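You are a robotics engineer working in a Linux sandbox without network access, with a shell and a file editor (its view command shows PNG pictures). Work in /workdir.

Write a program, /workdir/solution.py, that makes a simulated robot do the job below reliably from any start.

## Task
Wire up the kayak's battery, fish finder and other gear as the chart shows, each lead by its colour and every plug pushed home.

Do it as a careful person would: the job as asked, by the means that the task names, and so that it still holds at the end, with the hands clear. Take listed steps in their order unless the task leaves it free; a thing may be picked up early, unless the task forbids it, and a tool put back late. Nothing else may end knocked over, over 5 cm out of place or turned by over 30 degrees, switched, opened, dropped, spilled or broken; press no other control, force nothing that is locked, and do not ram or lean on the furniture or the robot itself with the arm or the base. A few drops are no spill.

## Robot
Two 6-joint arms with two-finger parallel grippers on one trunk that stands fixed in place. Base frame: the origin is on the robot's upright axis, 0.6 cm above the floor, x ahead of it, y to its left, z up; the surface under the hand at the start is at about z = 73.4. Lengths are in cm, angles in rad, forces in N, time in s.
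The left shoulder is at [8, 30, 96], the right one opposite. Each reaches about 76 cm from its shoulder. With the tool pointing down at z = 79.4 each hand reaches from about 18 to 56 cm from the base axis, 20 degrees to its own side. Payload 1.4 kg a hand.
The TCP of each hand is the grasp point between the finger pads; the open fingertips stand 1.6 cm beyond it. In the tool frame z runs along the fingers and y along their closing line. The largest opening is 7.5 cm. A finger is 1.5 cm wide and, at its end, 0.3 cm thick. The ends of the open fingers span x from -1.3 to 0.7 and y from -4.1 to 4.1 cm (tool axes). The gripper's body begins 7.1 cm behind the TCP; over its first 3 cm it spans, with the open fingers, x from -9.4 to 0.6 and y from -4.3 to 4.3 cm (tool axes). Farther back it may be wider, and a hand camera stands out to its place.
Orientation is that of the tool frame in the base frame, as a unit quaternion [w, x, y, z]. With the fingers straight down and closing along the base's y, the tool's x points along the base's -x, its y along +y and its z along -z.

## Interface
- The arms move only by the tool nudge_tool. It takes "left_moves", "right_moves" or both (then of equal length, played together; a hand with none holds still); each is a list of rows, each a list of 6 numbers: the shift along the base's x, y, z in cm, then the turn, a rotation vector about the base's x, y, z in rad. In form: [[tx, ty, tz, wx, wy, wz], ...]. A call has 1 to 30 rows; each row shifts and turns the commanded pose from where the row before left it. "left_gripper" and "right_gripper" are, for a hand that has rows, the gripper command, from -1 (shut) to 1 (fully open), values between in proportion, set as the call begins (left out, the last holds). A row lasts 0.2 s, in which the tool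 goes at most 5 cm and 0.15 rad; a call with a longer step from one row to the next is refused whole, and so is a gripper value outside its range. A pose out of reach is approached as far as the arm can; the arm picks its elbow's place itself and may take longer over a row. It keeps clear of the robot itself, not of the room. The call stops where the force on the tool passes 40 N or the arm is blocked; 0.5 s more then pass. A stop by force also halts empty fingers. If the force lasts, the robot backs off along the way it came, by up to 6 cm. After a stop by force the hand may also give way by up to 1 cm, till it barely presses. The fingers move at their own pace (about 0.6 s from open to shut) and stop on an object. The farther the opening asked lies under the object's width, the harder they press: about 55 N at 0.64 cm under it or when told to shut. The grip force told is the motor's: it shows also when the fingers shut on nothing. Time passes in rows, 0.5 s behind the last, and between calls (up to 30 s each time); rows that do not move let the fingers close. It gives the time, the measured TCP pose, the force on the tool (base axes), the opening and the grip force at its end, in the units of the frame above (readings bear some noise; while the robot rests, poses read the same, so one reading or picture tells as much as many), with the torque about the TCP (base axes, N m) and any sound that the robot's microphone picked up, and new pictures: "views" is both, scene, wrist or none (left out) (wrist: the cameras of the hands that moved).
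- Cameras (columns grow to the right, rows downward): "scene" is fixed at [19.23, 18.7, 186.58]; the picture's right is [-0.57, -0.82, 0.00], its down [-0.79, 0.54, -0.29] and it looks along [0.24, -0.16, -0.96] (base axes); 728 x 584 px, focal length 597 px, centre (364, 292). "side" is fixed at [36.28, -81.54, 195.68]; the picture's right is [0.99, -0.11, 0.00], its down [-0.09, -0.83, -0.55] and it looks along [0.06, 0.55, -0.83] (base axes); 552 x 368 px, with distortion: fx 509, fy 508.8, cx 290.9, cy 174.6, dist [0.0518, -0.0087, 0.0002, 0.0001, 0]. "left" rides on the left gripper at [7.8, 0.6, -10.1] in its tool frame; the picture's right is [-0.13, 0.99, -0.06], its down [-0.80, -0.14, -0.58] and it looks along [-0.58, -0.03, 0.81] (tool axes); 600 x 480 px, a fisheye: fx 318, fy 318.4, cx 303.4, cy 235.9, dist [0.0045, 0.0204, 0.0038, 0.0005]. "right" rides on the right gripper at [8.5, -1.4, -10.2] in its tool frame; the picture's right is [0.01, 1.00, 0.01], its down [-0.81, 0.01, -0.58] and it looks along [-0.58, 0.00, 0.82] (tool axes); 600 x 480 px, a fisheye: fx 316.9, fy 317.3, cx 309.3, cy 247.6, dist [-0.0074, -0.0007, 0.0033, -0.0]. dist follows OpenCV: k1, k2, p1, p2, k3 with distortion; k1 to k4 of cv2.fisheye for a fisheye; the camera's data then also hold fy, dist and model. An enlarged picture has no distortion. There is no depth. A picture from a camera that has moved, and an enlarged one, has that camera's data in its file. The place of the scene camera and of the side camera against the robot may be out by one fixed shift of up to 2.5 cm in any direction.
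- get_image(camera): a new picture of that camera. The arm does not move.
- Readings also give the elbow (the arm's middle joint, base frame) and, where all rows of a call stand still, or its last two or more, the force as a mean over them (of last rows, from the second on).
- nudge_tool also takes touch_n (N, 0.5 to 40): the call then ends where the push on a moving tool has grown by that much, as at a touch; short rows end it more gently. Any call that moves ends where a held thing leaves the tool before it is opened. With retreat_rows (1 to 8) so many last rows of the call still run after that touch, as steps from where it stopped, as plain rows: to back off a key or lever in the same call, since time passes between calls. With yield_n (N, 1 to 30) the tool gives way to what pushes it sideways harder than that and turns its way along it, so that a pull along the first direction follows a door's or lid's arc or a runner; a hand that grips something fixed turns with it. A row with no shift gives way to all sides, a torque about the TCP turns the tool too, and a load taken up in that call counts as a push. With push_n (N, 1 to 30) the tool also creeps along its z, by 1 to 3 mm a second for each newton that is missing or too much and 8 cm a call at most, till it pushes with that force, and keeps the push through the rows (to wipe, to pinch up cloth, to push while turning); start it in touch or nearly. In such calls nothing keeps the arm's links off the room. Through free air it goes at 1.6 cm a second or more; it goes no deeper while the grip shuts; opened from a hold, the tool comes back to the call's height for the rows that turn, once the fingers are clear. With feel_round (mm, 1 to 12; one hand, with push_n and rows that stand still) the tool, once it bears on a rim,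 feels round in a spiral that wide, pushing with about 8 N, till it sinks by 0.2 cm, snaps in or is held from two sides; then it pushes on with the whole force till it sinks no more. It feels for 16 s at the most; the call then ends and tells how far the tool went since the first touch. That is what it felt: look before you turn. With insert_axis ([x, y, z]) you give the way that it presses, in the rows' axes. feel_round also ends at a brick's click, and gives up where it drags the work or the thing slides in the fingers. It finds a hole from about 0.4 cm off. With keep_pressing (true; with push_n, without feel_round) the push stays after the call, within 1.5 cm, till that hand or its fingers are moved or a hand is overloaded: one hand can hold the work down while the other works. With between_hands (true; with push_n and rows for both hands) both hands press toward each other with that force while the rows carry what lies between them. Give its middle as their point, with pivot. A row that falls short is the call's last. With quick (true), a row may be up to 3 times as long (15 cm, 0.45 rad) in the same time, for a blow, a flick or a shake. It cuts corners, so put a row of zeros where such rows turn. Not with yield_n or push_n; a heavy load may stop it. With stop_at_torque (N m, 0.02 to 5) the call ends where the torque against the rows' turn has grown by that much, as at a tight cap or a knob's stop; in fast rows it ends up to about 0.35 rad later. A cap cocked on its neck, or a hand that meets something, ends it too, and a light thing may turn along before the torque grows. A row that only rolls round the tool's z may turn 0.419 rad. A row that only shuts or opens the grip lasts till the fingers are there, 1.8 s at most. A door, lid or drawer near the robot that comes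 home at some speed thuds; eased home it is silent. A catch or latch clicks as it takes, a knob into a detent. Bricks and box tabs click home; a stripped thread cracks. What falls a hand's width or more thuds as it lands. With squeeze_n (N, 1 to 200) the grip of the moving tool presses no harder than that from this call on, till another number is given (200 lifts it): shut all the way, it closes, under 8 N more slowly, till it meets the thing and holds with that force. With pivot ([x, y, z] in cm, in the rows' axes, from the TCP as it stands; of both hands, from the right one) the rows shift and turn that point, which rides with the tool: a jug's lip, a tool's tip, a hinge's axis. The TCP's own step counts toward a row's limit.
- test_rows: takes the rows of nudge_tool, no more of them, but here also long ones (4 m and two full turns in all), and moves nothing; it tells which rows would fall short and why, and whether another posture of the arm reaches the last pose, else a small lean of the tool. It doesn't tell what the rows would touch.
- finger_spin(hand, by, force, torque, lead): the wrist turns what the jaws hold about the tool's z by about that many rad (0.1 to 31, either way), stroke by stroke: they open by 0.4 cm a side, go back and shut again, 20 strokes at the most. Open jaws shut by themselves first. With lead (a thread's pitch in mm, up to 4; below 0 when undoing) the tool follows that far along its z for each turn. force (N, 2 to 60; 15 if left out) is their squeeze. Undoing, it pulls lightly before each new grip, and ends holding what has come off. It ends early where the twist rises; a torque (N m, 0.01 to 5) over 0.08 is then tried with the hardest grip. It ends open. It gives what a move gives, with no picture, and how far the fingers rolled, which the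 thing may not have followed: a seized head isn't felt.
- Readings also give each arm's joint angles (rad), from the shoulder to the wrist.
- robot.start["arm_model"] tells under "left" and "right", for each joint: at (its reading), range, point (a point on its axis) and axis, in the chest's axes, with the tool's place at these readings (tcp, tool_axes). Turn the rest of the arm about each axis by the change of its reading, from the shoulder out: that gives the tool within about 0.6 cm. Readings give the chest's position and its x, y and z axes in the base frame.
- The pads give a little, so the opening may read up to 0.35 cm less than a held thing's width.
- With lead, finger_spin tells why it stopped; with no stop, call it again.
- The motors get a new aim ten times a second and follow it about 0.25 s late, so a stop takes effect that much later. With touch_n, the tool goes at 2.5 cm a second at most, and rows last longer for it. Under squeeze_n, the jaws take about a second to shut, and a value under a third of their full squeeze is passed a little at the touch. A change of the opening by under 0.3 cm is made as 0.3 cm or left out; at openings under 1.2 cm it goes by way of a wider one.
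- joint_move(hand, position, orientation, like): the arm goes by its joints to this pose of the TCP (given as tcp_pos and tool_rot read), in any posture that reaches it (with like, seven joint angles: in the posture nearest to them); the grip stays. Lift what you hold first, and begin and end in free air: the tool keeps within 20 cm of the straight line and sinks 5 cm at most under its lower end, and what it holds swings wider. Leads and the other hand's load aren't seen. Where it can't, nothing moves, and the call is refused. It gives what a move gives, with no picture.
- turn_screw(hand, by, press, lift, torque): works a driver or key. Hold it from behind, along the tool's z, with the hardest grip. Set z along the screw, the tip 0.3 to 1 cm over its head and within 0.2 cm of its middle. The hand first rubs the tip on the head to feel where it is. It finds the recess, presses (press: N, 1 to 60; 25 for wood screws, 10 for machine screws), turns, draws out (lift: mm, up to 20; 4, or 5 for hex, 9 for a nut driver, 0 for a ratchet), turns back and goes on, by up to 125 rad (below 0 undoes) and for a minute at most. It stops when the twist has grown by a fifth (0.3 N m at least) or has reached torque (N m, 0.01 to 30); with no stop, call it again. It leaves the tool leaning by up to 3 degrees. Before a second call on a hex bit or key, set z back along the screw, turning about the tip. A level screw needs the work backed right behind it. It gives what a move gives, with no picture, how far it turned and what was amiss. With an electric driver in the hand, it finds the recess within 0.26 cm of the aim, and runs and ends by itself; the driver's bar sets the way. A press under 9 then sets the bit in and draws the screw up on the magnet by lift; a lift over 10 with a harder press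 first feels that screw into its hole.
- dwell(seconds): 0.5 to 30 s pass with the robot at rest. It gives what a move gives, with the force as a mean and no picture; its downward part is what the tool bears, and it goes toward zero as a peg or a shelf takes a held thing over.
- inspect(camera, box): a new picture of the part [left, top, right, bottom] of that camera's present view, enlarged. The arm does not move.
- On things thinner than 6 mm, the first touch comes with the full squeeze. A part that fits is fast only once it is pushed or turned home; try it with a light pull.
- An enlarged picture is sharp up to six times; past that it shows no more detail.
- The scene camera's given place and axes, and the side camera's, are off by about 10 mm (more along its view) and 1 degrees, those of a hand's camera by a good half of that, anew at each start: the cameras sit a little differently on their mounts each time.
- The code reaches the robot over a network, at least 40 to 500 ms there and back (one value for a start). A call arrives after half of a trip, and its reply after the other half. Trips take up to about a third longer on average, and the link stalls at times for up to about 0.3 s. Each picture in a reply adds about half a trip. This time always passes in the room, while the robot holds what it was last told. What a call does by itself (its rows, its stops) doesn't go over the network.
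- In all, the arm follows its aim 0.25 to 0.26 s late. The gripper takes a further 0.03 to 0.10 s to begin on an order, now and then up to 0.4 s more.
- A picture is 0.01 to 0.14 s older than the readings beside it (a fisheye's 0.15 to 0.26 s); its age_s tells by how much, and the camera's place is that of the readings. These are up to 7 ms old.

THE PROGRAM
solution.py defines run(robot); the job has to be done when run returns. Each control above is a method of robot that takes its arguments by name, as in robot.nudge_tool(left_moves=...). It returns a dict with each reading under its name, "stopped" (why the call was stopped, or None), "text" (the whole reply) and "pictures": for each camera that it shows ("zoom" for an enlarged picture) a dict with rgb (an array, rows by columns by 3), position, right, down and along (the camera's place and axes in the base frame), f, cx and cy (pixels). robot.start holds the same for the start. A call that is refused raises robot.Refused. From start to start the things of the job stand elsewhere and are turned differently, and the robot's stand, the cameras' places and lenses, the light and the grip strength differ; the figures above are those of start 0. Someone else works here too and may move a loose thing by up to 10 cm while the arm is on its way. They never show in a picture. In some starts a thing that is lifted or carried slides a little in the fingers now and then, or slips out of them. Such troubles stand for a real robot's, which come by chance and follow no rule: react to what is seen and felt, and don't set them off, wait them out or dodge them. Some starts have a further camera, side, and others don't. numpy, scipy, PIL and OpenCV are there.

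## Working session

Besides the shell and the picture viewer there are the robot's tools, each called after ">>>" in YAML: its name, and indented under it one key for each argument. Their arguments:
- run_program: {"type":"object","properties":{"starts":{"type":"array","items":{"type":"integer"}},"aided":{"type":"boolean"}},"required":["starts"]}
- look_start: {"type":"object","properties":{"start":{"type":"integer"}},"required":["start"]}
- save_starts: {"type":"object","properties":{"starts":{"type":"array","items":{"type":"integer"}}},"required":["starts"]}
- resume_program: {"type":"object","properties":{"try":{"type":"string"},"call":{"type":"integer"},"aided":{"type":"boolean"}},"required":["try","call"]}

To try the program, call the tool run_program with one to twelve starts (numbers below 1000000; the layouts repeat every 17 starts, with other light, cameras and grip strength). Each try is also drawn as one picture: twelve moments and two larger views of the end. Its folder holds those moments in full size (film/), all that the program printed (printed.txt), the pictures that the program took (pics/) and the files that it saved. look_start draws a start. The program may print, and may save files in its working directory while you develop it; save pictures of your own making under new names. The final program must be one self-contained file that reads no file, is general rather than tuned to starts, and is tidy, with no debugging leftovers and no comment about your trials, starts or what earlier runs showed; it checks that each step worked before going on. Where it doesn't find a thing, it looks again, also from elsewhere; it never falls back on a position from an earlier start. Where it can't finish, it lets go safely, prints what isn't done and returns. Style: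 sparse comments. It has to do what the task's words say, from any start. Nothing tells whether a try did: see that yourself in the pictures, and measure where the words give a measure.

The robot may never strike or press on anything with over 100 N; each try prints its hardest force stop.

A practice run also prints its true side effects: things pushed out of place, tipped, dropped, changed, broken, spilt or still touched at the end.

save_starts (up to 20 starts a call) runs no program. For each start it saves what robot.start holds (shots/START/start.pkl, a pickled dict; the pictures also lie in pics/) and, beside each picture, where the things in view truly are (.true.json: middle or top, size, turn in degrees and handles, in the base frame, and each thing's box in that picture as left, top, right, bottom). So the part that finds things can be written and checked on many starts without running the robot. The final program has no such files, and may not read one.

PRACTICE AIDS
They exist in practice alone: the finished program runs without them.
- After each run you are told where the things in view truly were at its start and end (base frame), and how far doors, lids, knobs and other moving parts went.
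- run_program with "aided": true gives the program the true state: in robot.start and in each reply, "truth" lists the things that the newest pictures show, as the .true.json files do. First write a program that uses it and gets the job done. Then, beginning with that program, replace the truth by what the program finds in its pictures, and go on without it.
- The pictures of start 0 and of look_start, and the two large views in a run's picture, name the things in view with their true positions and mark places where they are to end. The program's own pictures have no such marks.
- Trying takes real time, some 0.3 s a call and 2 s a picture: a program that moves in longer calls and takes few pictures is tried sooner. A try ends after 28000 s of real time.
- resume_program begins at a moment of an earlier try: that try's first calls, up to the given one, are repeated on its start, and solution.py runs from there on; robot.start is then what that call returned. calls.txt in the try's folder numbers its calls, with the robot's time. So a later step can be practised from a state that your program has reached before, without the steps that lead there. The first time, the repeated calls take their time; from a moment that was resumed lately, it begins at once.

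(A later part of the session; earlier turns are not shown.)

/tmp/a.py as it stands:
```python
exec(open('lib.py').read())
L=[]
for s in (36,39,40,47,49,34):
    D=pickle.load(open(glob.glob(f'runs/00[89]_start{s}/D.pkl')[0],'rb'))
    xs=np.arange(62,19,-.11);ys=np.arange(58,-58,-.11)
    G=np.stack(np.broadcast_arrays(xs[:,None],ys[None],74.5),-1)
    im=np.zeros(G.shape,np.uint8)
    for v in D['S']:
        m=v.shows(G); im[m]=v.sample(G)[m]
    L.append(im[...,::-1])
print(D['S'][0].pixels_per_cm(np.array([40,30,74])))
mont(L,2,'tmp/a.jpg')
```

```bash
        return self.cost(grasp.arm, [shifted(pose, UP * rise) for rise in (0, 2, 4, LIFT)]) + abs(grasp.roll) / 4

    def plugging(self, arm, held, port):
        """The cost of plugging in a held plug, and the hand's best roll and tilt for it."""
        best = np.inf, 0, 0
        for extra, roll, tilt in sorted((abs(roll) / 6 + tilt * 0.9, roll, tilt)
                                        for roll in (0, -15, 15) for tilt in (0, 2, 4, 6, 9)):
            if extra + 1.5 < best[0]:
                seats = [self.board.seated_plug(port, held.colour, gap) for gap in (0, 4)]
                cost = self.cost(arm, [pose_holding(held, seat, roll, tilt) for seat in seats], least=0.1)
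                best = min(best, (cost + extra, roll, tilt))
        return best

    def direct(self, plug, port, arms):
        """The cost of taking a plug and plugging it in with the same grip, and the best grasp for that."""
        best = np.inf, None
        for arm in arms:
            grasps = [Grasp(arm, -0.6, lean, roll) for lean in (48, 45, 42) for roll in (0, -12, 12)]
            costs = [self.taking(grasp, plug) + (48 - grasp.lean) / 3 for grasp in grasps]
            if min(costs) < best[0]:
                grasp = grasps[np.argmin(costs)]
                cost = min(costs) + self.plugging(arm, grasp.held(plug), port)[0]
                best = (cost, grasp) if cost < best[0] else best
        return best

    def any_grasp(self, piece):
        """The cost of taking a plug or cable only to move it, and the best grasp for that."""
        best = np.inf, None
        for roll, reverse, lean, arm in itertools.product((0, -11, 11, -20, 20), (False, True), (15, 0, 35), self.arms):
            grasp = Grasp(arm, 0, lean, roll, reverse)
            if abs(roll) / 4 + 2 < best[0]:
                cost = self.taking(grasp, piece) + abs(lean - 15) / 20
                best = (cost, grasp) if cost < best[0] else best
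        return best

    def moves(self, end, k, piece, clutter):
        """Ways to move a lead by a piece at its cable's k-th point: (cost, motion, the plug after it), best first."""
        board, plug = self.board, end.plug
        length, way, twist = (values.reshape(-1, 1) for values in np.meshgrid(
            [5, 8, 12, 17, 23], np.radians(np.arange(0, 360, 20)), np.radians(np.arange(-90, 91, 22.5))))
        shifts = length * np.c_[np.cos(way), np.sin(way), 0 * way]

        def carried(point, part=1.0):
            offset = (point - piece.centre) * [1, 1, 0]
            return point + shifts * part + offset * (np.cos(twist * part) - 1) + np.cross(UP, offset) * np.sin(twist * part)

        centres = carried(plug.centre)
        axes, cost = carried(plug.at(1)) - centres, 0.15 * length[:, 0] + np.abs(twist[:, 0])
        if k > 8:  # from afar a plug can only be dragged
            leader, centres = end.cable[k - 6], plug.centre
            for part in np.linspace(0.1, 1, 10):
                axes = unit((centres - carried(leader, part)) * [1, 1, 0])
                centres = carried(leader, part) + axes * norm(plug.centre - leader)
            cost += 40 * (unit(shifts) @ unit(plug.centre - piece.centre) + 0.2).clip(0)
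        far = min(k + 32, len(end.cable) - 1)
        old, new = piece.centre - end.cable[far], piece.centre + shifts - end.cable[far]
        swing = np.arctan2(np.cross(old, new)[:, 2], new @ old)
        cost += 3 * np.abs(twist[:, 0] - swing) + 0.4 * (norm(old) - norm(new) - 4).clip(0)
        leash = max(norm(piece.centre - end.cable[-1]), 0.85 * TRACE_STEP * (len(end.cable) - k))
        cost += 20 * (norm(piece.centre + shifts - end.cable[-1]) - leash).clip(0)
        room = np.min([clutter.room(centres + axes * along, end.colour) for along in (-2, 0, 2)], 0)
        cost += 4 * (3.5 - room).clip(0) + 4 * (2 - clutter.room(piece.centre + shifts, end.colour)).clip(0)
        cost += sum(1.5 * (clutter.room(piece.centre + shifts * part, end.colour) < 1.3) for part in (0.3, 0.5, 0.7))
        cost += 2.5 * (8 - board.clearance(centres)).clip(0) + 3 * board.beyond(centres - 2 * board.inward)
        cost += 3 * board.beyond(piece.centre + shifts) + 20 * (-unit(axes) @ board.inward).clip(0)
        for i in np.argsort(cost)[:14]:
            turned = turn(UP * twist[i])
            yield (cost[i], frame(piece.centre + shifts[i] - turned @ piece.centre, turned),
                   Plug(end.colour, board.at_height(centres[i], 0.75), axes[i] * [1, 1, 0], plug.scale))

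    def shift(self, end, ports, clutter, setbacks):
        """The best way to bring a plug where it can be taken for a port: (grasp, piece to take, motion)."""
        holds = [(k, end.stretch(k)) for k in (2, 5, 8, 12, 16, 20, 25, 30, 36) if k < len(end.cable) - 12]
        best = np.inf, None
        for k, piece in [(-3, end.plug)] * bool(end.plug.score) + holds:
            base = (0.35 * k + crowding(clutter, piece, 0) + 12 * setbacks(piece)
                    + 8 * max(0, self.board.beyond(piece.centre) - 4) * (k > 0))
            cost, grasp = self.any_grasp(piece) if base + 5 < best[0] else (np.inf, None)
            for extra, motion, plug in self.moves(end, k, piece, clutter) if grasp else []:
                extra += base + cost
                if extra < best[0]:
                    extra += 0.3 * self.taking(grasp, piece.moved(motion))
                if extra + 2 < best[0]:
                    extra += 0.4 * min(35, *(self.direct(plug, port, self.arms)[0] for port in ports))
                    best = (extra, (grasp, piece, motion)) if extra < best[0] else best
        if not best[1]:
            raise Trouble(f'the {end.colour} lead cannot be moved')
        return best[1]

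    def route(self, arm, goal, held=None):
        """A joint path to a pose: straight if that is clear, else by way of poses farther from the gear."""
        end = arm.joints_for(goal)
        if end is None:
            raise Trouble('a pose is out of reach')
        start = arm.pose
        wanted = min(1.5, *(arm_clearance(self.board, arm, joints, held) - 0.15 for joints in (arm.joints, end)))
        lowest = min(place(pose, HAND)[:, 2].min() for pose in (start, goal)) - 1
        detours = [(0, 0), (0, 3), (0, 7), (2, 11)] if held else [(0, 0), (4, 0), (4, 4), (10, 0), (10, 6), (18, 4), (2, 9)]
        for legs in sorted(itertools.product(detours, repeat=2), key=np.sum):
            stops = [shifted(pose, UP * up - self.board.inward * back)
                     for pose, (up, back) in zip((start, goal), legs) if up or back]
            path = [arm.joints]
            for stop in stops + [goal]:
                joints = arm.joints_for(stop)
                if joints is None:
                    break
                leg = straight_path(arm, path[-1], stop, 2.5) or joint_path(arm, path[-1], joints)
                if any(arm_clearance(self.board, arm, joints, held) < wanted
                       or place(arm.pose_at(joints), HAND)[:, 2].min() < lowest for joints in leg):
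                    break
                path += leg
            else:
                return path[1:]
        raise Trouble('there is no clear way')

    def overhead(self, arm, point):
        """A pose from which an arm's camera looks down on a point."""
        bearing = yaw_of(point - arm.points[0])
        for lean, height, swing in itertools.product((0, -12, 12, 25, 40), (9, 13, 17), (0, -40, 40, -80, 80)):
            ahead = heading(bearing + swing) * (2 - height * np.tan(np.radians(lean)))
            pose = tool_pose(point + ahead + UP * height, bearing + swing, lean)
            if self.cost(arm, [pose], least=1.5) < np.inf:
                return pose
        raise Trouble('a lead cannot be looked at')

    def lookout(self, arm, aside):
        """A pose high over the bench's front, from which the camera sees from the bench's edge to the ports."""
        along = np.cross(UP, self.board.inward)
        ports = self.board.middle + along * (aside * arm.side - self.board.middle[1]) / along[1]
        edge = self.board.at_height(ports - [28, 0, 0], 0)
        for lean in range(30, -1, -2):
            pose = tool_pose([np.clip(ports[0] - 26, 23, 32), aside * arm.side, ports[2] + 21], 0, lean)
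            local = place(np.linalg.inv(pose @ arm.camera), edge)
            if abs(local[1]) < 0.9 * local[2]:
                break
        return pose

E
python3 - <<'E'
p='/workdir/src/p7_job.py';s=open(p).read()
s=s.replace("'bilge pump'","'livewell pump'")
s=s[:s.index("class Job:")]+'''class Job:
    def __init__(self, robot):
        self.rig = Rig(robot)
        self.board = self.planner = None
        self.setbacks = []

    # ---- looking

    def views_from(self, paths, **options):
        self.rig.glide(paths, **options)
        return [self.rig.look(arm) for arm in paths]

    def survey(self):
        rig = self.rig
        views = [View(rig.robot.start['pictures'][arm.name], arm) for arm in rig.arms]
        for stop in SURVEY:
            views += self.views_from({
                arm: straight_path(arm, arm.joints, tool_pose([x, y * arm.side, z], yaw * arm.side, lean)) or [arm.joints]
                for arm, (x, y, z, yaw, lean) in zip(rig.arms, stop)})
        calibrate(rig.arms, views)
        row = port_row(find_rings(views))
        if row is None:
            raise Trouble('the ten ports were not found')
        self.board = Board(row)
        self.planner = Planner(self.board, rig.arms)

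    def look_out(self, aside):
        goals = {arm: self.planner.lookout(arm, aside) for arm in self.rig.arms}
        for arm, goal in goals.items():
            if arm.pose[1, 3] * arm.side < 12:
                self.rig.glide({arm: self.planner.route(arm, goal)})
        views = self.views_from({arm: self.planner.route(arm, goal) for arm, goal in goals.items()})
        self.board.follow_battery(views)
        return Scene(self.board, views)

    def examine(self, arm, piece):
        """Looks down on a plug or cable from close by. Gives the view, the piece as it shows, and what lies round it."""
        self.travel(arm, self.planner.overhead(arm, piece.centre), opening=OPENING)
        view = self.rig.zoom(arm, piece.centre, 6)
        clutter = Clutter([view], level_grid(piece.centre, (6, 6), 0.06))
        if isinstance(piece, Stretch):
            seen = clutter.fit_stretch(piece)
        else:
            seen = fit_plug([view], piece, UP, [0.5, 0.5, 0.25, 0.15, 0.12], [0.3, 0.15, 0.07])
            seen.score *= body_colour(view, seen) == piece.colour
        if seen.score < 0.55:
            self.setbacks.append(('look', piece))
            raise Trouble(f'the {piece.colour} lead is not where it was seen')
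        return view, seen, clutter

    def gauge(self, arm, held, port, leeway):
        """One close picture of the held plug and the port. Gives it and the port's ring."""
        self.check_grip(arm, held)
        centre = place(arm.pose, held.centre)
        view = self.rig.zoom(arm, (centre + port.centre) / 2, 2.2 + norm(np.cross(centre - port.centre, port.inward)) / 2)
        return view, sight_ring(view, port.centre, port.inward, RING_RADIUS * self.board.scale, leeway)

    # ---- moving

    def travel(self, arm, goal, held=None, **options):
        other = self.rig.other(arm)
        if min(place(goal, HAND)[:, 1] * arm.side) < 4 and other.pose[1, 3] * other.side < 36:
            aside = tool_pose([24, 44 * other.side, self.board.middle[2] + 21], 40 * other.side, 10)
            self.rig.glide({other: self.planner.route(other, aside)})
        self.rig.glide({arm: self.planner.route(arm, goal, held)}, **options)

    def take(self, grasp, view, piece):
        """Picks a plug or a cable up. Gives it in the tool frame."""
        rig, arm = self.rig, grasp.arm
        self.travel(arm, shifted(grasp.pose(piece), UP * LIFT))
        if not isinstance(piece, Stretch):
            views = [view, rig.zoom(arm, piece.centre, 4)]
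            piece = fit_plug(views, piece, UP, [0.15, 0.15, 0.3, 0.05, 0.1], [0.2, 0.1, 0.06])
            if piece.score < 0.35:
                raise Trouble(f'the {piece.colour} plug has moved')
        pose = grasp.pose(piece)
        for rise in (1.8, 0.8, 0, 0):
            rig.line(arm, shifted(pose, UP * rise), pace=0.8)
            miss = place(arm.pose, PAD) - place(pose, PAD)
            if miss[2] > rise + 0.5 or abs(miss @ piece.axis) < 0.15 and miss[2] < 0.12:
                break
        if miss[2] > (0.7 if isinstance(piece, Stretch) else 0.3):
            raise Trouble(f'the fingers do not get down beside the {piece.colour} lead')
        rig.grip(arm, 0)
        held = piece.moved(np.linalg.inv(arm.pose))
        held.centre[1], held.axis = 0, unit(held.axis * [1, 0, 1])
        self.check_grip(arm, held)
        rig.line(arm, shifted(pose, UP * LIFT), pace=1.2)
        self.check_grip(arm, held)
        return held

    def check_grip(self, arm, held):
        width = 2 * held.radius * held.scale
        if not max(0.08, width - 0.45) < arm.opening < width + 0.05:
            raise Trouble(f'the fingers do not hold the {held.colour} lead as they should')

    def lay_down(self, arm):
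        """Lowers the hand to the bench, lets go and rises."""
        rig, pose = self.rig, arm.pose
        camera = self.board.height(place(pose, arm.camera[:3, 3])) - 1.8
        drop = min(camera, self.board.height(place(pose, FINGERTIPS)).min() - 0.15)
        if drop > 0.4:
            rig.line(arm, shifted(pose, -UP * drop), pace=1)
        rig.grip(arm, OPENING)
        rig.line(arm, shifted(pose, UP * (LIFT - drop)), pace=1.2)

    def line_up(self, arm, held, port, side):
        """Holds a plug beside its port and measures both. Gives the plug in the tool frame."""
        board, right = self.board, np.cross(port.inward, UP)
        _, *angles = self.planner.plugging(arm, held, port)
        before = pose_holding(held, board.seated_plug(port, held.colour, 3.9), *angles)
        for aside in (1.4, 3, -3):
            self.travel(arm, shifted(before, (right * aside * side + UP * 2.3) * board.scale), held)
            if port.device == 'battery' and board.follow_battery([self.rig.look(arm)]):
                raise Trouble('the battery has moved')
            view, ring = self.gauge(arm, held, port, 0.8)
            if aside == 1.4:
                pose = arm.pose_at(view.joints)
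                guess = held.moved(pose)
                held = fit_plug([view], guess, np.cross(guess.axis, pose[:3, 1]), [0.2, 0.07, 0.18, 0.03, 0.09],
                                [0.2, 0.1, 0.05]).moved(np.linalg.inv(pose))
            if ring and ring[2] > 0.5:
                port.centre = ring[0]
                return held
        raise Trouble(f'the port {port} is not seen')

    def plug_in(self, arm, held, port, side):
        rig, board, right = self.rig, self.board, np.cross(port.inward, UP)
        for k, (across, up) in enumerate([(0, 0), (0, 0), (0, 0.25), (0, -0.25), (0.25, 0), (-0.25, 0)]):
            held = self.line_up(arm, held, port, side)
            cost, *angles = self.planner.plugging(arm, held, port)
            if cost == np.inf:
                raise Trouble(f'the {held.colour} plug sits badly in the fingers')
            seat = board.seated_plug(port, held.colour, (PLUG_TIP - PLUG_FACE) * board.scale)
            touching = shifted(pose_holding(held, seat, *angles), right * across + UP * up)
            for gap in (2.4, 1.2, 0.5, 0):
                rig.line(arm, shifted(touching, -port.inward * gap), pace=0.3 + gap / 3)
                if gap == 1.2:
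                    self.gauge(arm, held, port, 0.35)
                if norm(place(arm.pose, held.centre) - place(touching, held.centre) + port.inward * gap) > 0.65:
                    break
            else:
                if self.push_home(arm, held, port, touching, bold=k % 2):
                    port.colour = held.colour
                    rig.grip(arm, OPENING)
                    rig.line(arm, shifted(arm.pose, UP * 3 - port.inward * 1.5), pace=0.8)
                    return
            rig.line(arm, shifted(touching, -port.inward * 2), pace=0.6)
        raise Trouble(f'the {held.colour} plug does not go into {port}')

    def push_home(self, arm, held, port, touching, bold):
        """Pushes straight along the port, harder and harder, until the plug snaps in."""
        rig, tip = self.rig, held.at(PLUG_TIP)
        lag = arm.aim - arm.joints
        depths, snapped, last = [], False, 0

        def press(forces):
            depth = (place(arm.pose, tip) - place(touching, tip)) @ port.inward
            joints = arm.joints_for(shifted(touching, port.inward * depth), arm.joints, margin=-0.1)
            give = port.inward @ arm.jacobian(joints, place(arm.chain(joints)[0], tip))[:3] / 100 / JOINT_STIFFNESS
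            return rig.follow({arm: [joints + lag + give * force for force in forces]})

        for force in (3, 9, 13, 16, 19, 22):
            reply = press([(last + force) / 2] + [force] * 3)
            last = force
            miss = place(arm.pose, tip) - place(touching, tip)
            depths.append(miss @ port.inward)
            snapped = 'snap' in reply['text']
            on_face = force == 9 and depths[1] - depths[0] < 0.2 and depths[1] < 0.45
            skidded = norm(miss - port.inward * depths[-1]) > 0.45 + 0.025 * force
            if snapped or reply['stopped'] or skidded or on_face and not bold:
                break
        snapped |= 'snap' in press([last * part * (not reply['stopped']) for part in (0.6, 0.3, 0)])['text']
        rig.follow({arm: [arm.joints + arm.droop]})
        return snapped

    def let_go(self):
        """Lays down what a hand holds, clear of the gear, and raises the hands off the bench."""
        for arm in self.rig.arms:
            if arm.opening < OPENING - 0.25:
                pose = arm.pose
                if self.board.height(pose[:3, 3]) > 3:
                    back = max(0, 9 - self.board.clearance(self.board.at_height(pose[:3, 3], 1)))
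                    self.rig.line(arm, shifted(pose, -self.board.inward * back), pace=1.5)
                self.lay_down(arm)
            elif self.board.height(arm.pose[:3, 3]) < 5:
                self.rig.line(arm, shifted(arm.pose, UP * 4))

    # ---- the steps

    def connect(self, end, port, arm, patience):
        """Takes a plug and plugs it in."""
        view, plug, clutter = self.examine(arm, end.plug)
        grasp = self.planner.direct(plug, port, [arm])[1]
        if not grasp or crowding(clutter, plug, grasp.along) > patience:
            raise Trouble(f'the {end.colour} plug cannot be taken as it lies')
        held = self.take(grasp, view, plug)
        port.misses += 1
        self.plug_in(arm, held, port, np.sign((end.cable[-1] - port.centre) @ np.cross(port.inward, UP)))
        port.misses = 0

    def shift(self, end, port, clutter):
        """Moves a lead so that its plug lies better."""
        grasp, piece, motion = self.planner.shift(end, [port], clutter, lambda piece: self.tried('hold', piece))
        self.setbacks.append(('hold', piece))
        view, piece, clutter = self.examine(grasp.arm, piece)
        if crowding(clutter, piece, 0) > 16 * self.tried('shift', end.plug) or self.planner.taking(grasp, piece) == np.inf:
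            raise Trouble(f'the {end.colour} lead cannot be taken there')
        held = self.take(grasp, view, piece)
        self.travel(grasp.arm, motion @ grasp.arm.pose, held)
        self.lay_down(grasp.arm)

    # ---- the whole

    def open_ports(self, colour):
        return [self.board.ports[name] for name in CHART[colour] if not self.board.ports[name].colour]

    def tried(self, step, piece):
        """How often a step was tried on a piece where it lies now."""
        return sum(step == other_step and piece.colour == other.colour and norm(piece.centre - other.centre) < 1.6
                   for other_step, other in self.setbacks)

    def rank(self, end, port, ends, clutter):
        """How late a plug should go into a port, so that no lead gets buried or pushed off the bench."""
        board = self.board
        loose = [other.colour for other in ends if other.colour != end.colour]
        course = np.linspace(end.cable[:-1], end.cable[1:], 5)
        rank = (LATENESS[end.colour] + 0.3 * board.front(end.cable).mean() - 4 * board.beyond(end.plug.centre)
                + 5 * clutter.at(clutter.mask(loose).astype(float), course).max() + 8 * port.misses)
        ports = self.open_ports(end.colour)
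        if len(ports) == 1:
            return rank - 10
        far, onward = end.cable[-1], unit(end.cable[-1] - end.cable[-8])
        crossed = (far - end.plug.centre) @ unit(port.centre - ports[port is ports[0]].centre)
        slack = max(0, 0.85 * TRACE_STEP * len(end.cable) - norm(far - port.centre))
        risk = board.beyond(far + (onward - 0.3 * board.inward) * slack)
        return rank + max(0, crossed) + 0.25 * slack + 2 * risk

    def next_step(self, scene):
        ends = [end for colour in CHART if self.open_ports(colour) for end in scene.loose_ends(colour)]
        choices = [(self.rank(end, port, ends, scene.clutter), end, port)
                   for end in ends for port in self.open_ports(end.colour)]
        best = np.inf, None, None, None
        for rank, end, port in sorted(choices, key=lambda choice: choice[0]):
            cost = rank + 22 + 7 * self.tried('shift', end.plug)
            best = (cost, end, port, None) if cost < best[0] else best
            cost = rank + crowding(scene.clutter, end.plug, -0.6) + 18 * self.tried('connect', end.plug)
            if end.plug.score and cost + 1 < best[0]:
                effort, grasp = self.planner.direct(end.plug, port, self.rig.arms)
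                best = (cost + 0.5 * effort, end, port, grasp) if cost + 0.5 * effort < best[0] else best
        _, end, port, grasp = best
        if not end:
            raise Trouble('no loose plug is seen')
        self.setbacks.append(('connect' if grasp else 'shift', end.plug))
        if grasp:
            self.connect(end, port, grasp.arm, 17 * (1 + self.tried('shift', end.plug)))
        else:
            self.shift(end, port, scene.clutter)

    def wire(self):
        for aside in itertools.islice(itertools.cycle((22, 18, 26)), 24):
            try:
                scene = self.look_out(aside)
                print('seated', [scene.shows_seated(port) for port in self.board.ports.values() if port.colour])
                if all(port.colour for port in self.board.ports.values()):
                    return
                self.next_step(scene)
            except Trouble as trouble:
                print('TROUBLE', trouble)
                self.let_go()

'''
s=s.replace("\n# Poses for the first","LATENESS = {'red': 0, 'yellow': 0, 'green': 0, 'blue': 2, 'white': 5}  # leads that span others' ports go last\n\n# Poses for the first")
open(p,'w').write(s)

p='/workdir/src/dev_base.py';s=open(p).read()
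s=s.replace("""        if a.name+'_tcp_pos' in robot.start: a.read(robot.start)
        else: a.joints=b.joints
        a.command=b.command if norm(step_between(b.command,a.chain(a.joints)[0])[:3])<3 else a.chain(a.joints)[0]
""","""        a.joints=b.joints;a.aim=b.aim;a.slack=b.slack;a.opening=b.opening
""")
open(p,'w').write(s)
E
cat > src/d1.py <<'E'
import traceback
def fmt(x):
    if isinstance(x,End): return fmt(x.plug)+' n%d'%len(x.cable)
    if isinstance(x,Plug): return '%s%s y%.0f r%.0f s%.2f'%(x.colour[0]+'~'*isinstance(x,Stretch),np.round(x.centre,1 if x.centre[2]>20 else 2),yaw_of(x.axis),rise_of(x.axis),x.score)
    if isinstance(x,Grasp): return 'G(%s l%d r%d%s)'%(x.arm.name[0],x.lean,x.roll,' rev'*x.reverse)
    if isinstance(x,Arm): return x.name[0].upper()
    if isinstance(x,(list,tuple)): return '('+' '.join(fmt(y) for y in x[:5])+')'
    if isinstance(x,np.ndarray): return 'turn%.0f'%yaw_of(x[:3,0]) if x.shape==(4,4) else str(x) if x.size<7 else ''
    if isinstance(x,float): return '%.2f'%x
    if isinstance(x,(View,Clutter,Job,Board,Planner,Rig,Scene)) or callable(x): return ''
    return str(x)
SPY=[None]
def trace(cls,name,args=True):
    f=getattr(cls,name)
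    def g(*a,**k):
        n=SPY[0].n;A=[fmt(x) for x in a if fmt(x) and args]
        try: r=f(*a,**k)
        except Trouble as e:
            print('[%d]'%n,name,*A,'!!');raise
        print('[%d]'%n,name,*A,'->',fmt(r),fmt(r[1].moved(r[2])) if cls is Planner else 'w%.2f'%a[1].arm.opening if name=='take' else '');return r
    setattr(cls,name,g)
def keep(kind,*x):
    with open('L.pkl','ab') as f: pickle.dump((kind,SPY[0].n)+x,f)
def _gs(s):
    d={k:v for k,v in s.__dict__.items() if k not in('blurred','rgb','fingers')}
    d['jpg']=cv2.imencode('.jpg',s.rgb,[cv2.IMWRITE_JPEG_QUALITY,97,cv2.IMWRITE_JPEG_SAMPLING_FACTOR,cv2.IMWRITE_JPEG_SAMPLING_FACTOR_444])[1];d['fpng']=cv2.imencode('.png',s.fingers)[1];return d
View.__getstate__=_gs
def hook(job):
    SPY[0]=job.rig.robot
    for n in ('examine','take','line_up'): trace(Job,n)
    trace(Planner,'shift')
    le=Scene.loose_ends
    def g(s,c):
        r=le(s,c);print('   ends',fmt(r));return r
    Scene.loose_ends=g
    ga=Job.gauge
    def g(s,arm,held,port,lee):
        v,r=ga(s,arm,held,port,lee);keep('ring',v,port,r);print('   ring',r and '%s r%.2f sh%.2f'%((r[0]-port.centre)[1:],r[1]/s.board.scale,r[2]),end=' ');return v,r
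    Job.gauge=g
    fb=Board.follow_battery
    def g(s,v):
        c=[p.centre for p in s.ports_of('battery')];r=fb(s,v)
        if r: print('BATTERY MOVED',[p.centre-x for p,x in zip(s.ports_of('battery'),c)][::3])
        return r
    Board.follow_battery=g
    fp=fit_plug
    def fit(view,plug,up,spread,reaches):
        r=fp(view,plug,up,spread,reaches)
        if len(reaches)>1: keep('fit',view,plug,up,spread,reaches,r)
        return r
    globals()['fit_plug']=fit
    fs=Clutter.fit_stretch
    fo=Rig.follow;ph=Job.push_home;cur=[]
    def push(s,arm,held,port,T,**k):
        cur[:]=[arm,held.at(PLUG_TIP),port,T];e=place(arm.pose,cur[1])-place(T,cur[1]);print('push tilt%.0f roll%.0f'%(rise_of(held.moved(T).axis),rise_of(T[:3,1])),np.array([e@port.inward,e@np.cross(UP,port.inward),e[2]]),end=' ')
        try: r=ph(s,arm,held,port,T,**k);print('HOME' if r else 'MISS');return r
        finally: cur.clear()
    def follow(s,paths,*a,**k):
        r=fo(s,paths,*a,**k)
        x=[l for l in r['text'].split('\n') if not l.startswith(('left_','right_','left j','right j','chest','clock','stops so','hardest')) and l.strip() and 'age_s' not in l]
        if cur:
            arm,tip,port,T=cur;e=place(arm.pose,tip)-place(T,tip)
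            print('%.0fN:%.2f,%.2f,%.2f'%(-arm.force@port.inward,e@port.inward,e@np.cross(UP,port.inward),e[2]),*x,end=' ')
        elif x: print('  #',SPY[0].n,' | '.join(x)[:300],[(a.force,a.opening) for a in paths])
        elif any(norm(a.force)>9 for a in paths): print('  #',SPY[0].n,'force',[a.force for a in paths])
        return r
    Rig.follow=follow;Job.push_home=push
    lo=Job.look_out
    st={k:v for k,v in job.rig.robot.start.items() if k!='pictures'};st['pictures']={k:v for k,v in job.rig.robot.start['pictures'].items() if k in('left','right')}
    pickle.dump(st,open('start.pkl','wb'))
    def look(s,*a,**k):
        pickle.dump(dict(arms=s.rig.arms,job={k:v for k,v in s.__dict__.items() if k!='rig'}),open('S%d.pkl'%SPY[0].n,'wb'))
        print('[%d] LOOK cpu%.0f'%(SPY[0].n,time.process_time()));r=lo(s,*a,**k);keep('look',r.views,s.board);return r
    Job.look_out=look
def run(robot):
    t0=time.time()
    if RESUME:
        rig,D=resume(robot,RESUME);rig.robot.n=int(RESUME.split('/S')[1][:-4])
        job=Job.__new__(Job);job.__dict__.update(D['job']);job.rig=rig;job.planner.arms=rig.arms
    else: job=Job(Spy(robot))
    hook(job)
    try:
        if not RESUME: job.survey();print('scale',job.board.scale)
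        job.wire()
    except Exception: traceback.print_exc(file=sys.stdout)
    print('DONE',sum(bool(p.colour) for p in job.board.ports.values()),'cpu',time.process_time(),'real',time.time()-t0)
    print(' '*3000)
RESUME=None
E
python3 - <<'E'
p='/workdir/src/dev_base.py';s=open(p).read()
s=s.replace("rig=Rig(Spy(robot,D['start']))","rig=Rig(Spy(robot,pickle.load(open('/workdir/runs/'+path.split('/')[0]+'/start.pkl','rb'))))")
s=s.replace("def _ss(s,d): s.__dict__.update(d);","def _ss(s,d):\n    if 'jpg' in d: d['rgb']=cv2.imdecode(d.pop('jpg'),1);d['fingers']=cv2.imdecode(d.pop('fpng'),0)\n    s.__dict__.update(d);")
open(p,'w').write(s)
E
cat > tmp/a.py <<'E'
exec(open('lib.py').read());exec(open('src/d1.py').read())
for f in sorted(glob.glob('runs/00[89]_*/D.pkl')):
    D=pickle.load(open(f,'rb'));b=Board(port_row(find_rings(D['V'])));P=Planner(b,D['arms']);t0=time.time()
    S=Scene(b,D['V'][2:4]+D['W']);ends=[e for c in COLOURS for e in S.loose_ends(c)];t1=time.time();o=[]
    for e in ends:
        ports=sorted([b.ports[n] for n in CHART[e.colour]],key=lambda p:p.centre[1]);port=ports[int(e.plug.centre[1]>e.cable[-1][1])]
        c,g=P.direct(e.plug,port,P.arms);o.append('%s%s %.0f+%.0f'%(e.colour[0],'?'*(e.plug.score==0),c,crowding(S.clutter,e.plug,-.6)))
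        if not g:
            t2=time.time()
            try: r=P.shift(e,[port],S.clutter,lambda p:0);print('     ',fmt(e),fmt(r),fmt(r[1].moved(r[2])),'%.1fs'%(time.time()-t2))
            except Trouble as x: print('     ',fmt(e),x)
    print(f[9:16],'%.1f %.1f'%(t1-t0,time.time()-t1),*o,[a.joints_for(P.lookout(a,22)) is not None for a in P.arms],sep=' | ')
E
python3 tmp/a.py
```

```text
Traceback (most recent call last):
  File "/workdir/tmp/a.py", line 7, in <module>
    c,g=P.direct(e.plug,port,P.arms);o.append('%s%s %.0f+%.0f'%(e.colour[0],'?'*(e.plug.score==0),c,crowding(S.clutter,e.plug,-.6)))
                                                                            ~~~^^~~~~~~~~~~~~~~~~
TypeError: can't multiply sequence by non-int of type 'numpy.bool'
```

```bash
cd /workdir && ls && ls src && wc -l src/* && cat build.sh && cat lib.py && cat tmp/a.py
```

```text
__pycache__
build.sh
fits.py
lib.py
mont.py
pics
runs
shots
solution.py
src
src_old
start0
tmp
d1.py
dev_base.py
dev_survey.py
e1.py
e2.py
e3.py
e4.py
e5.py
e6.py
e7.py
fit.py
p1_core.py
p2_rig.py
p3_ports.py
p4_plugs.py
p5_board.py
p6_plan.py
p7_job.py
sfm.py
x0.py
    88 src/d1.py
    44 src/dev_base.py
    27 src/dev_survey.py
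    17 src/e1.py
    22 src/e2.py
    23 src/e3.py
    37 src/e4.py
    23 src/e5.py
    22 src/e6.py
     7 src/e7.py
    34 src/fit.py
   384 src/p1_core.py
   104 src/p2_rig.py
   105 src/p3_ports.py
   216 src/p4_plugs.py
   214 src/p5_board.py
   203 src/p6_plan.py
   289 src/p7_job.py
    72 src/sfm.py
    46 src/x0.py
  1977 total
#!/bin/sh
cd /workdir; cat src/p[0-9]*.py src/dev_base.py src/$1.py > solution.py; python3 -m py_compile solution.py
import glob as _g
for _f in sorted(_g.glob('/workdir/src/p[0-9]*.py'))+['/workdir/src/dev_base.py']: exec(compile(open(_f).read(),_f,'exec'))
sys.path.insert(0,'/workdir')
from mont import mont
exec(open('lib.py').read());exec(open('src/d1.py').read())
for f in sorted(glob.glob('runs/00[89]_*/D.pkl')):
    D=pickle.load(open(f,'rb'));b=Board(port_row(find_rings(D['V'])));P=Planner(b,D['arms']);t0=time.time()
    S=Scene(b,D['V'][2:4]+D['W']);ends=[e for c in COLOURS for e in S.loose_ends(c)];t1=time.time();o=[]
    for e in ends:
        ports=sorted([b.ports[n] for n in CHART[e.colour]],key=lambda p:p.centre[1]);port=ports[int(e.plug.centre[1]>e.cable[-1][1])]
        c,g=P.direct(e.plug,port,P.arms);o.append('%s%s %.0f+%.0f'%(e.colour[0],'?'*(e.plug.score==0),c,crowding(S.clutter,e.plug,-.6)))
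        if not g:
            t2=time.time()
            try: r=P.shift(e,[port],S.clutter,lambda p:0);print('     ',fmt(e),fmt(r),fmt(r[1].moved(r[2])),'%.1fs'%(time.time()-t2))
            except Trouble as x: print('     ',fmt(e),x)
    print(f[9:16],'%.1f %.1f'%(t1-t0,time.time()-t1),*o,[a.joints_for(P.lookout(a,22)) is not None for a in P.arms],sep=' | ')
```

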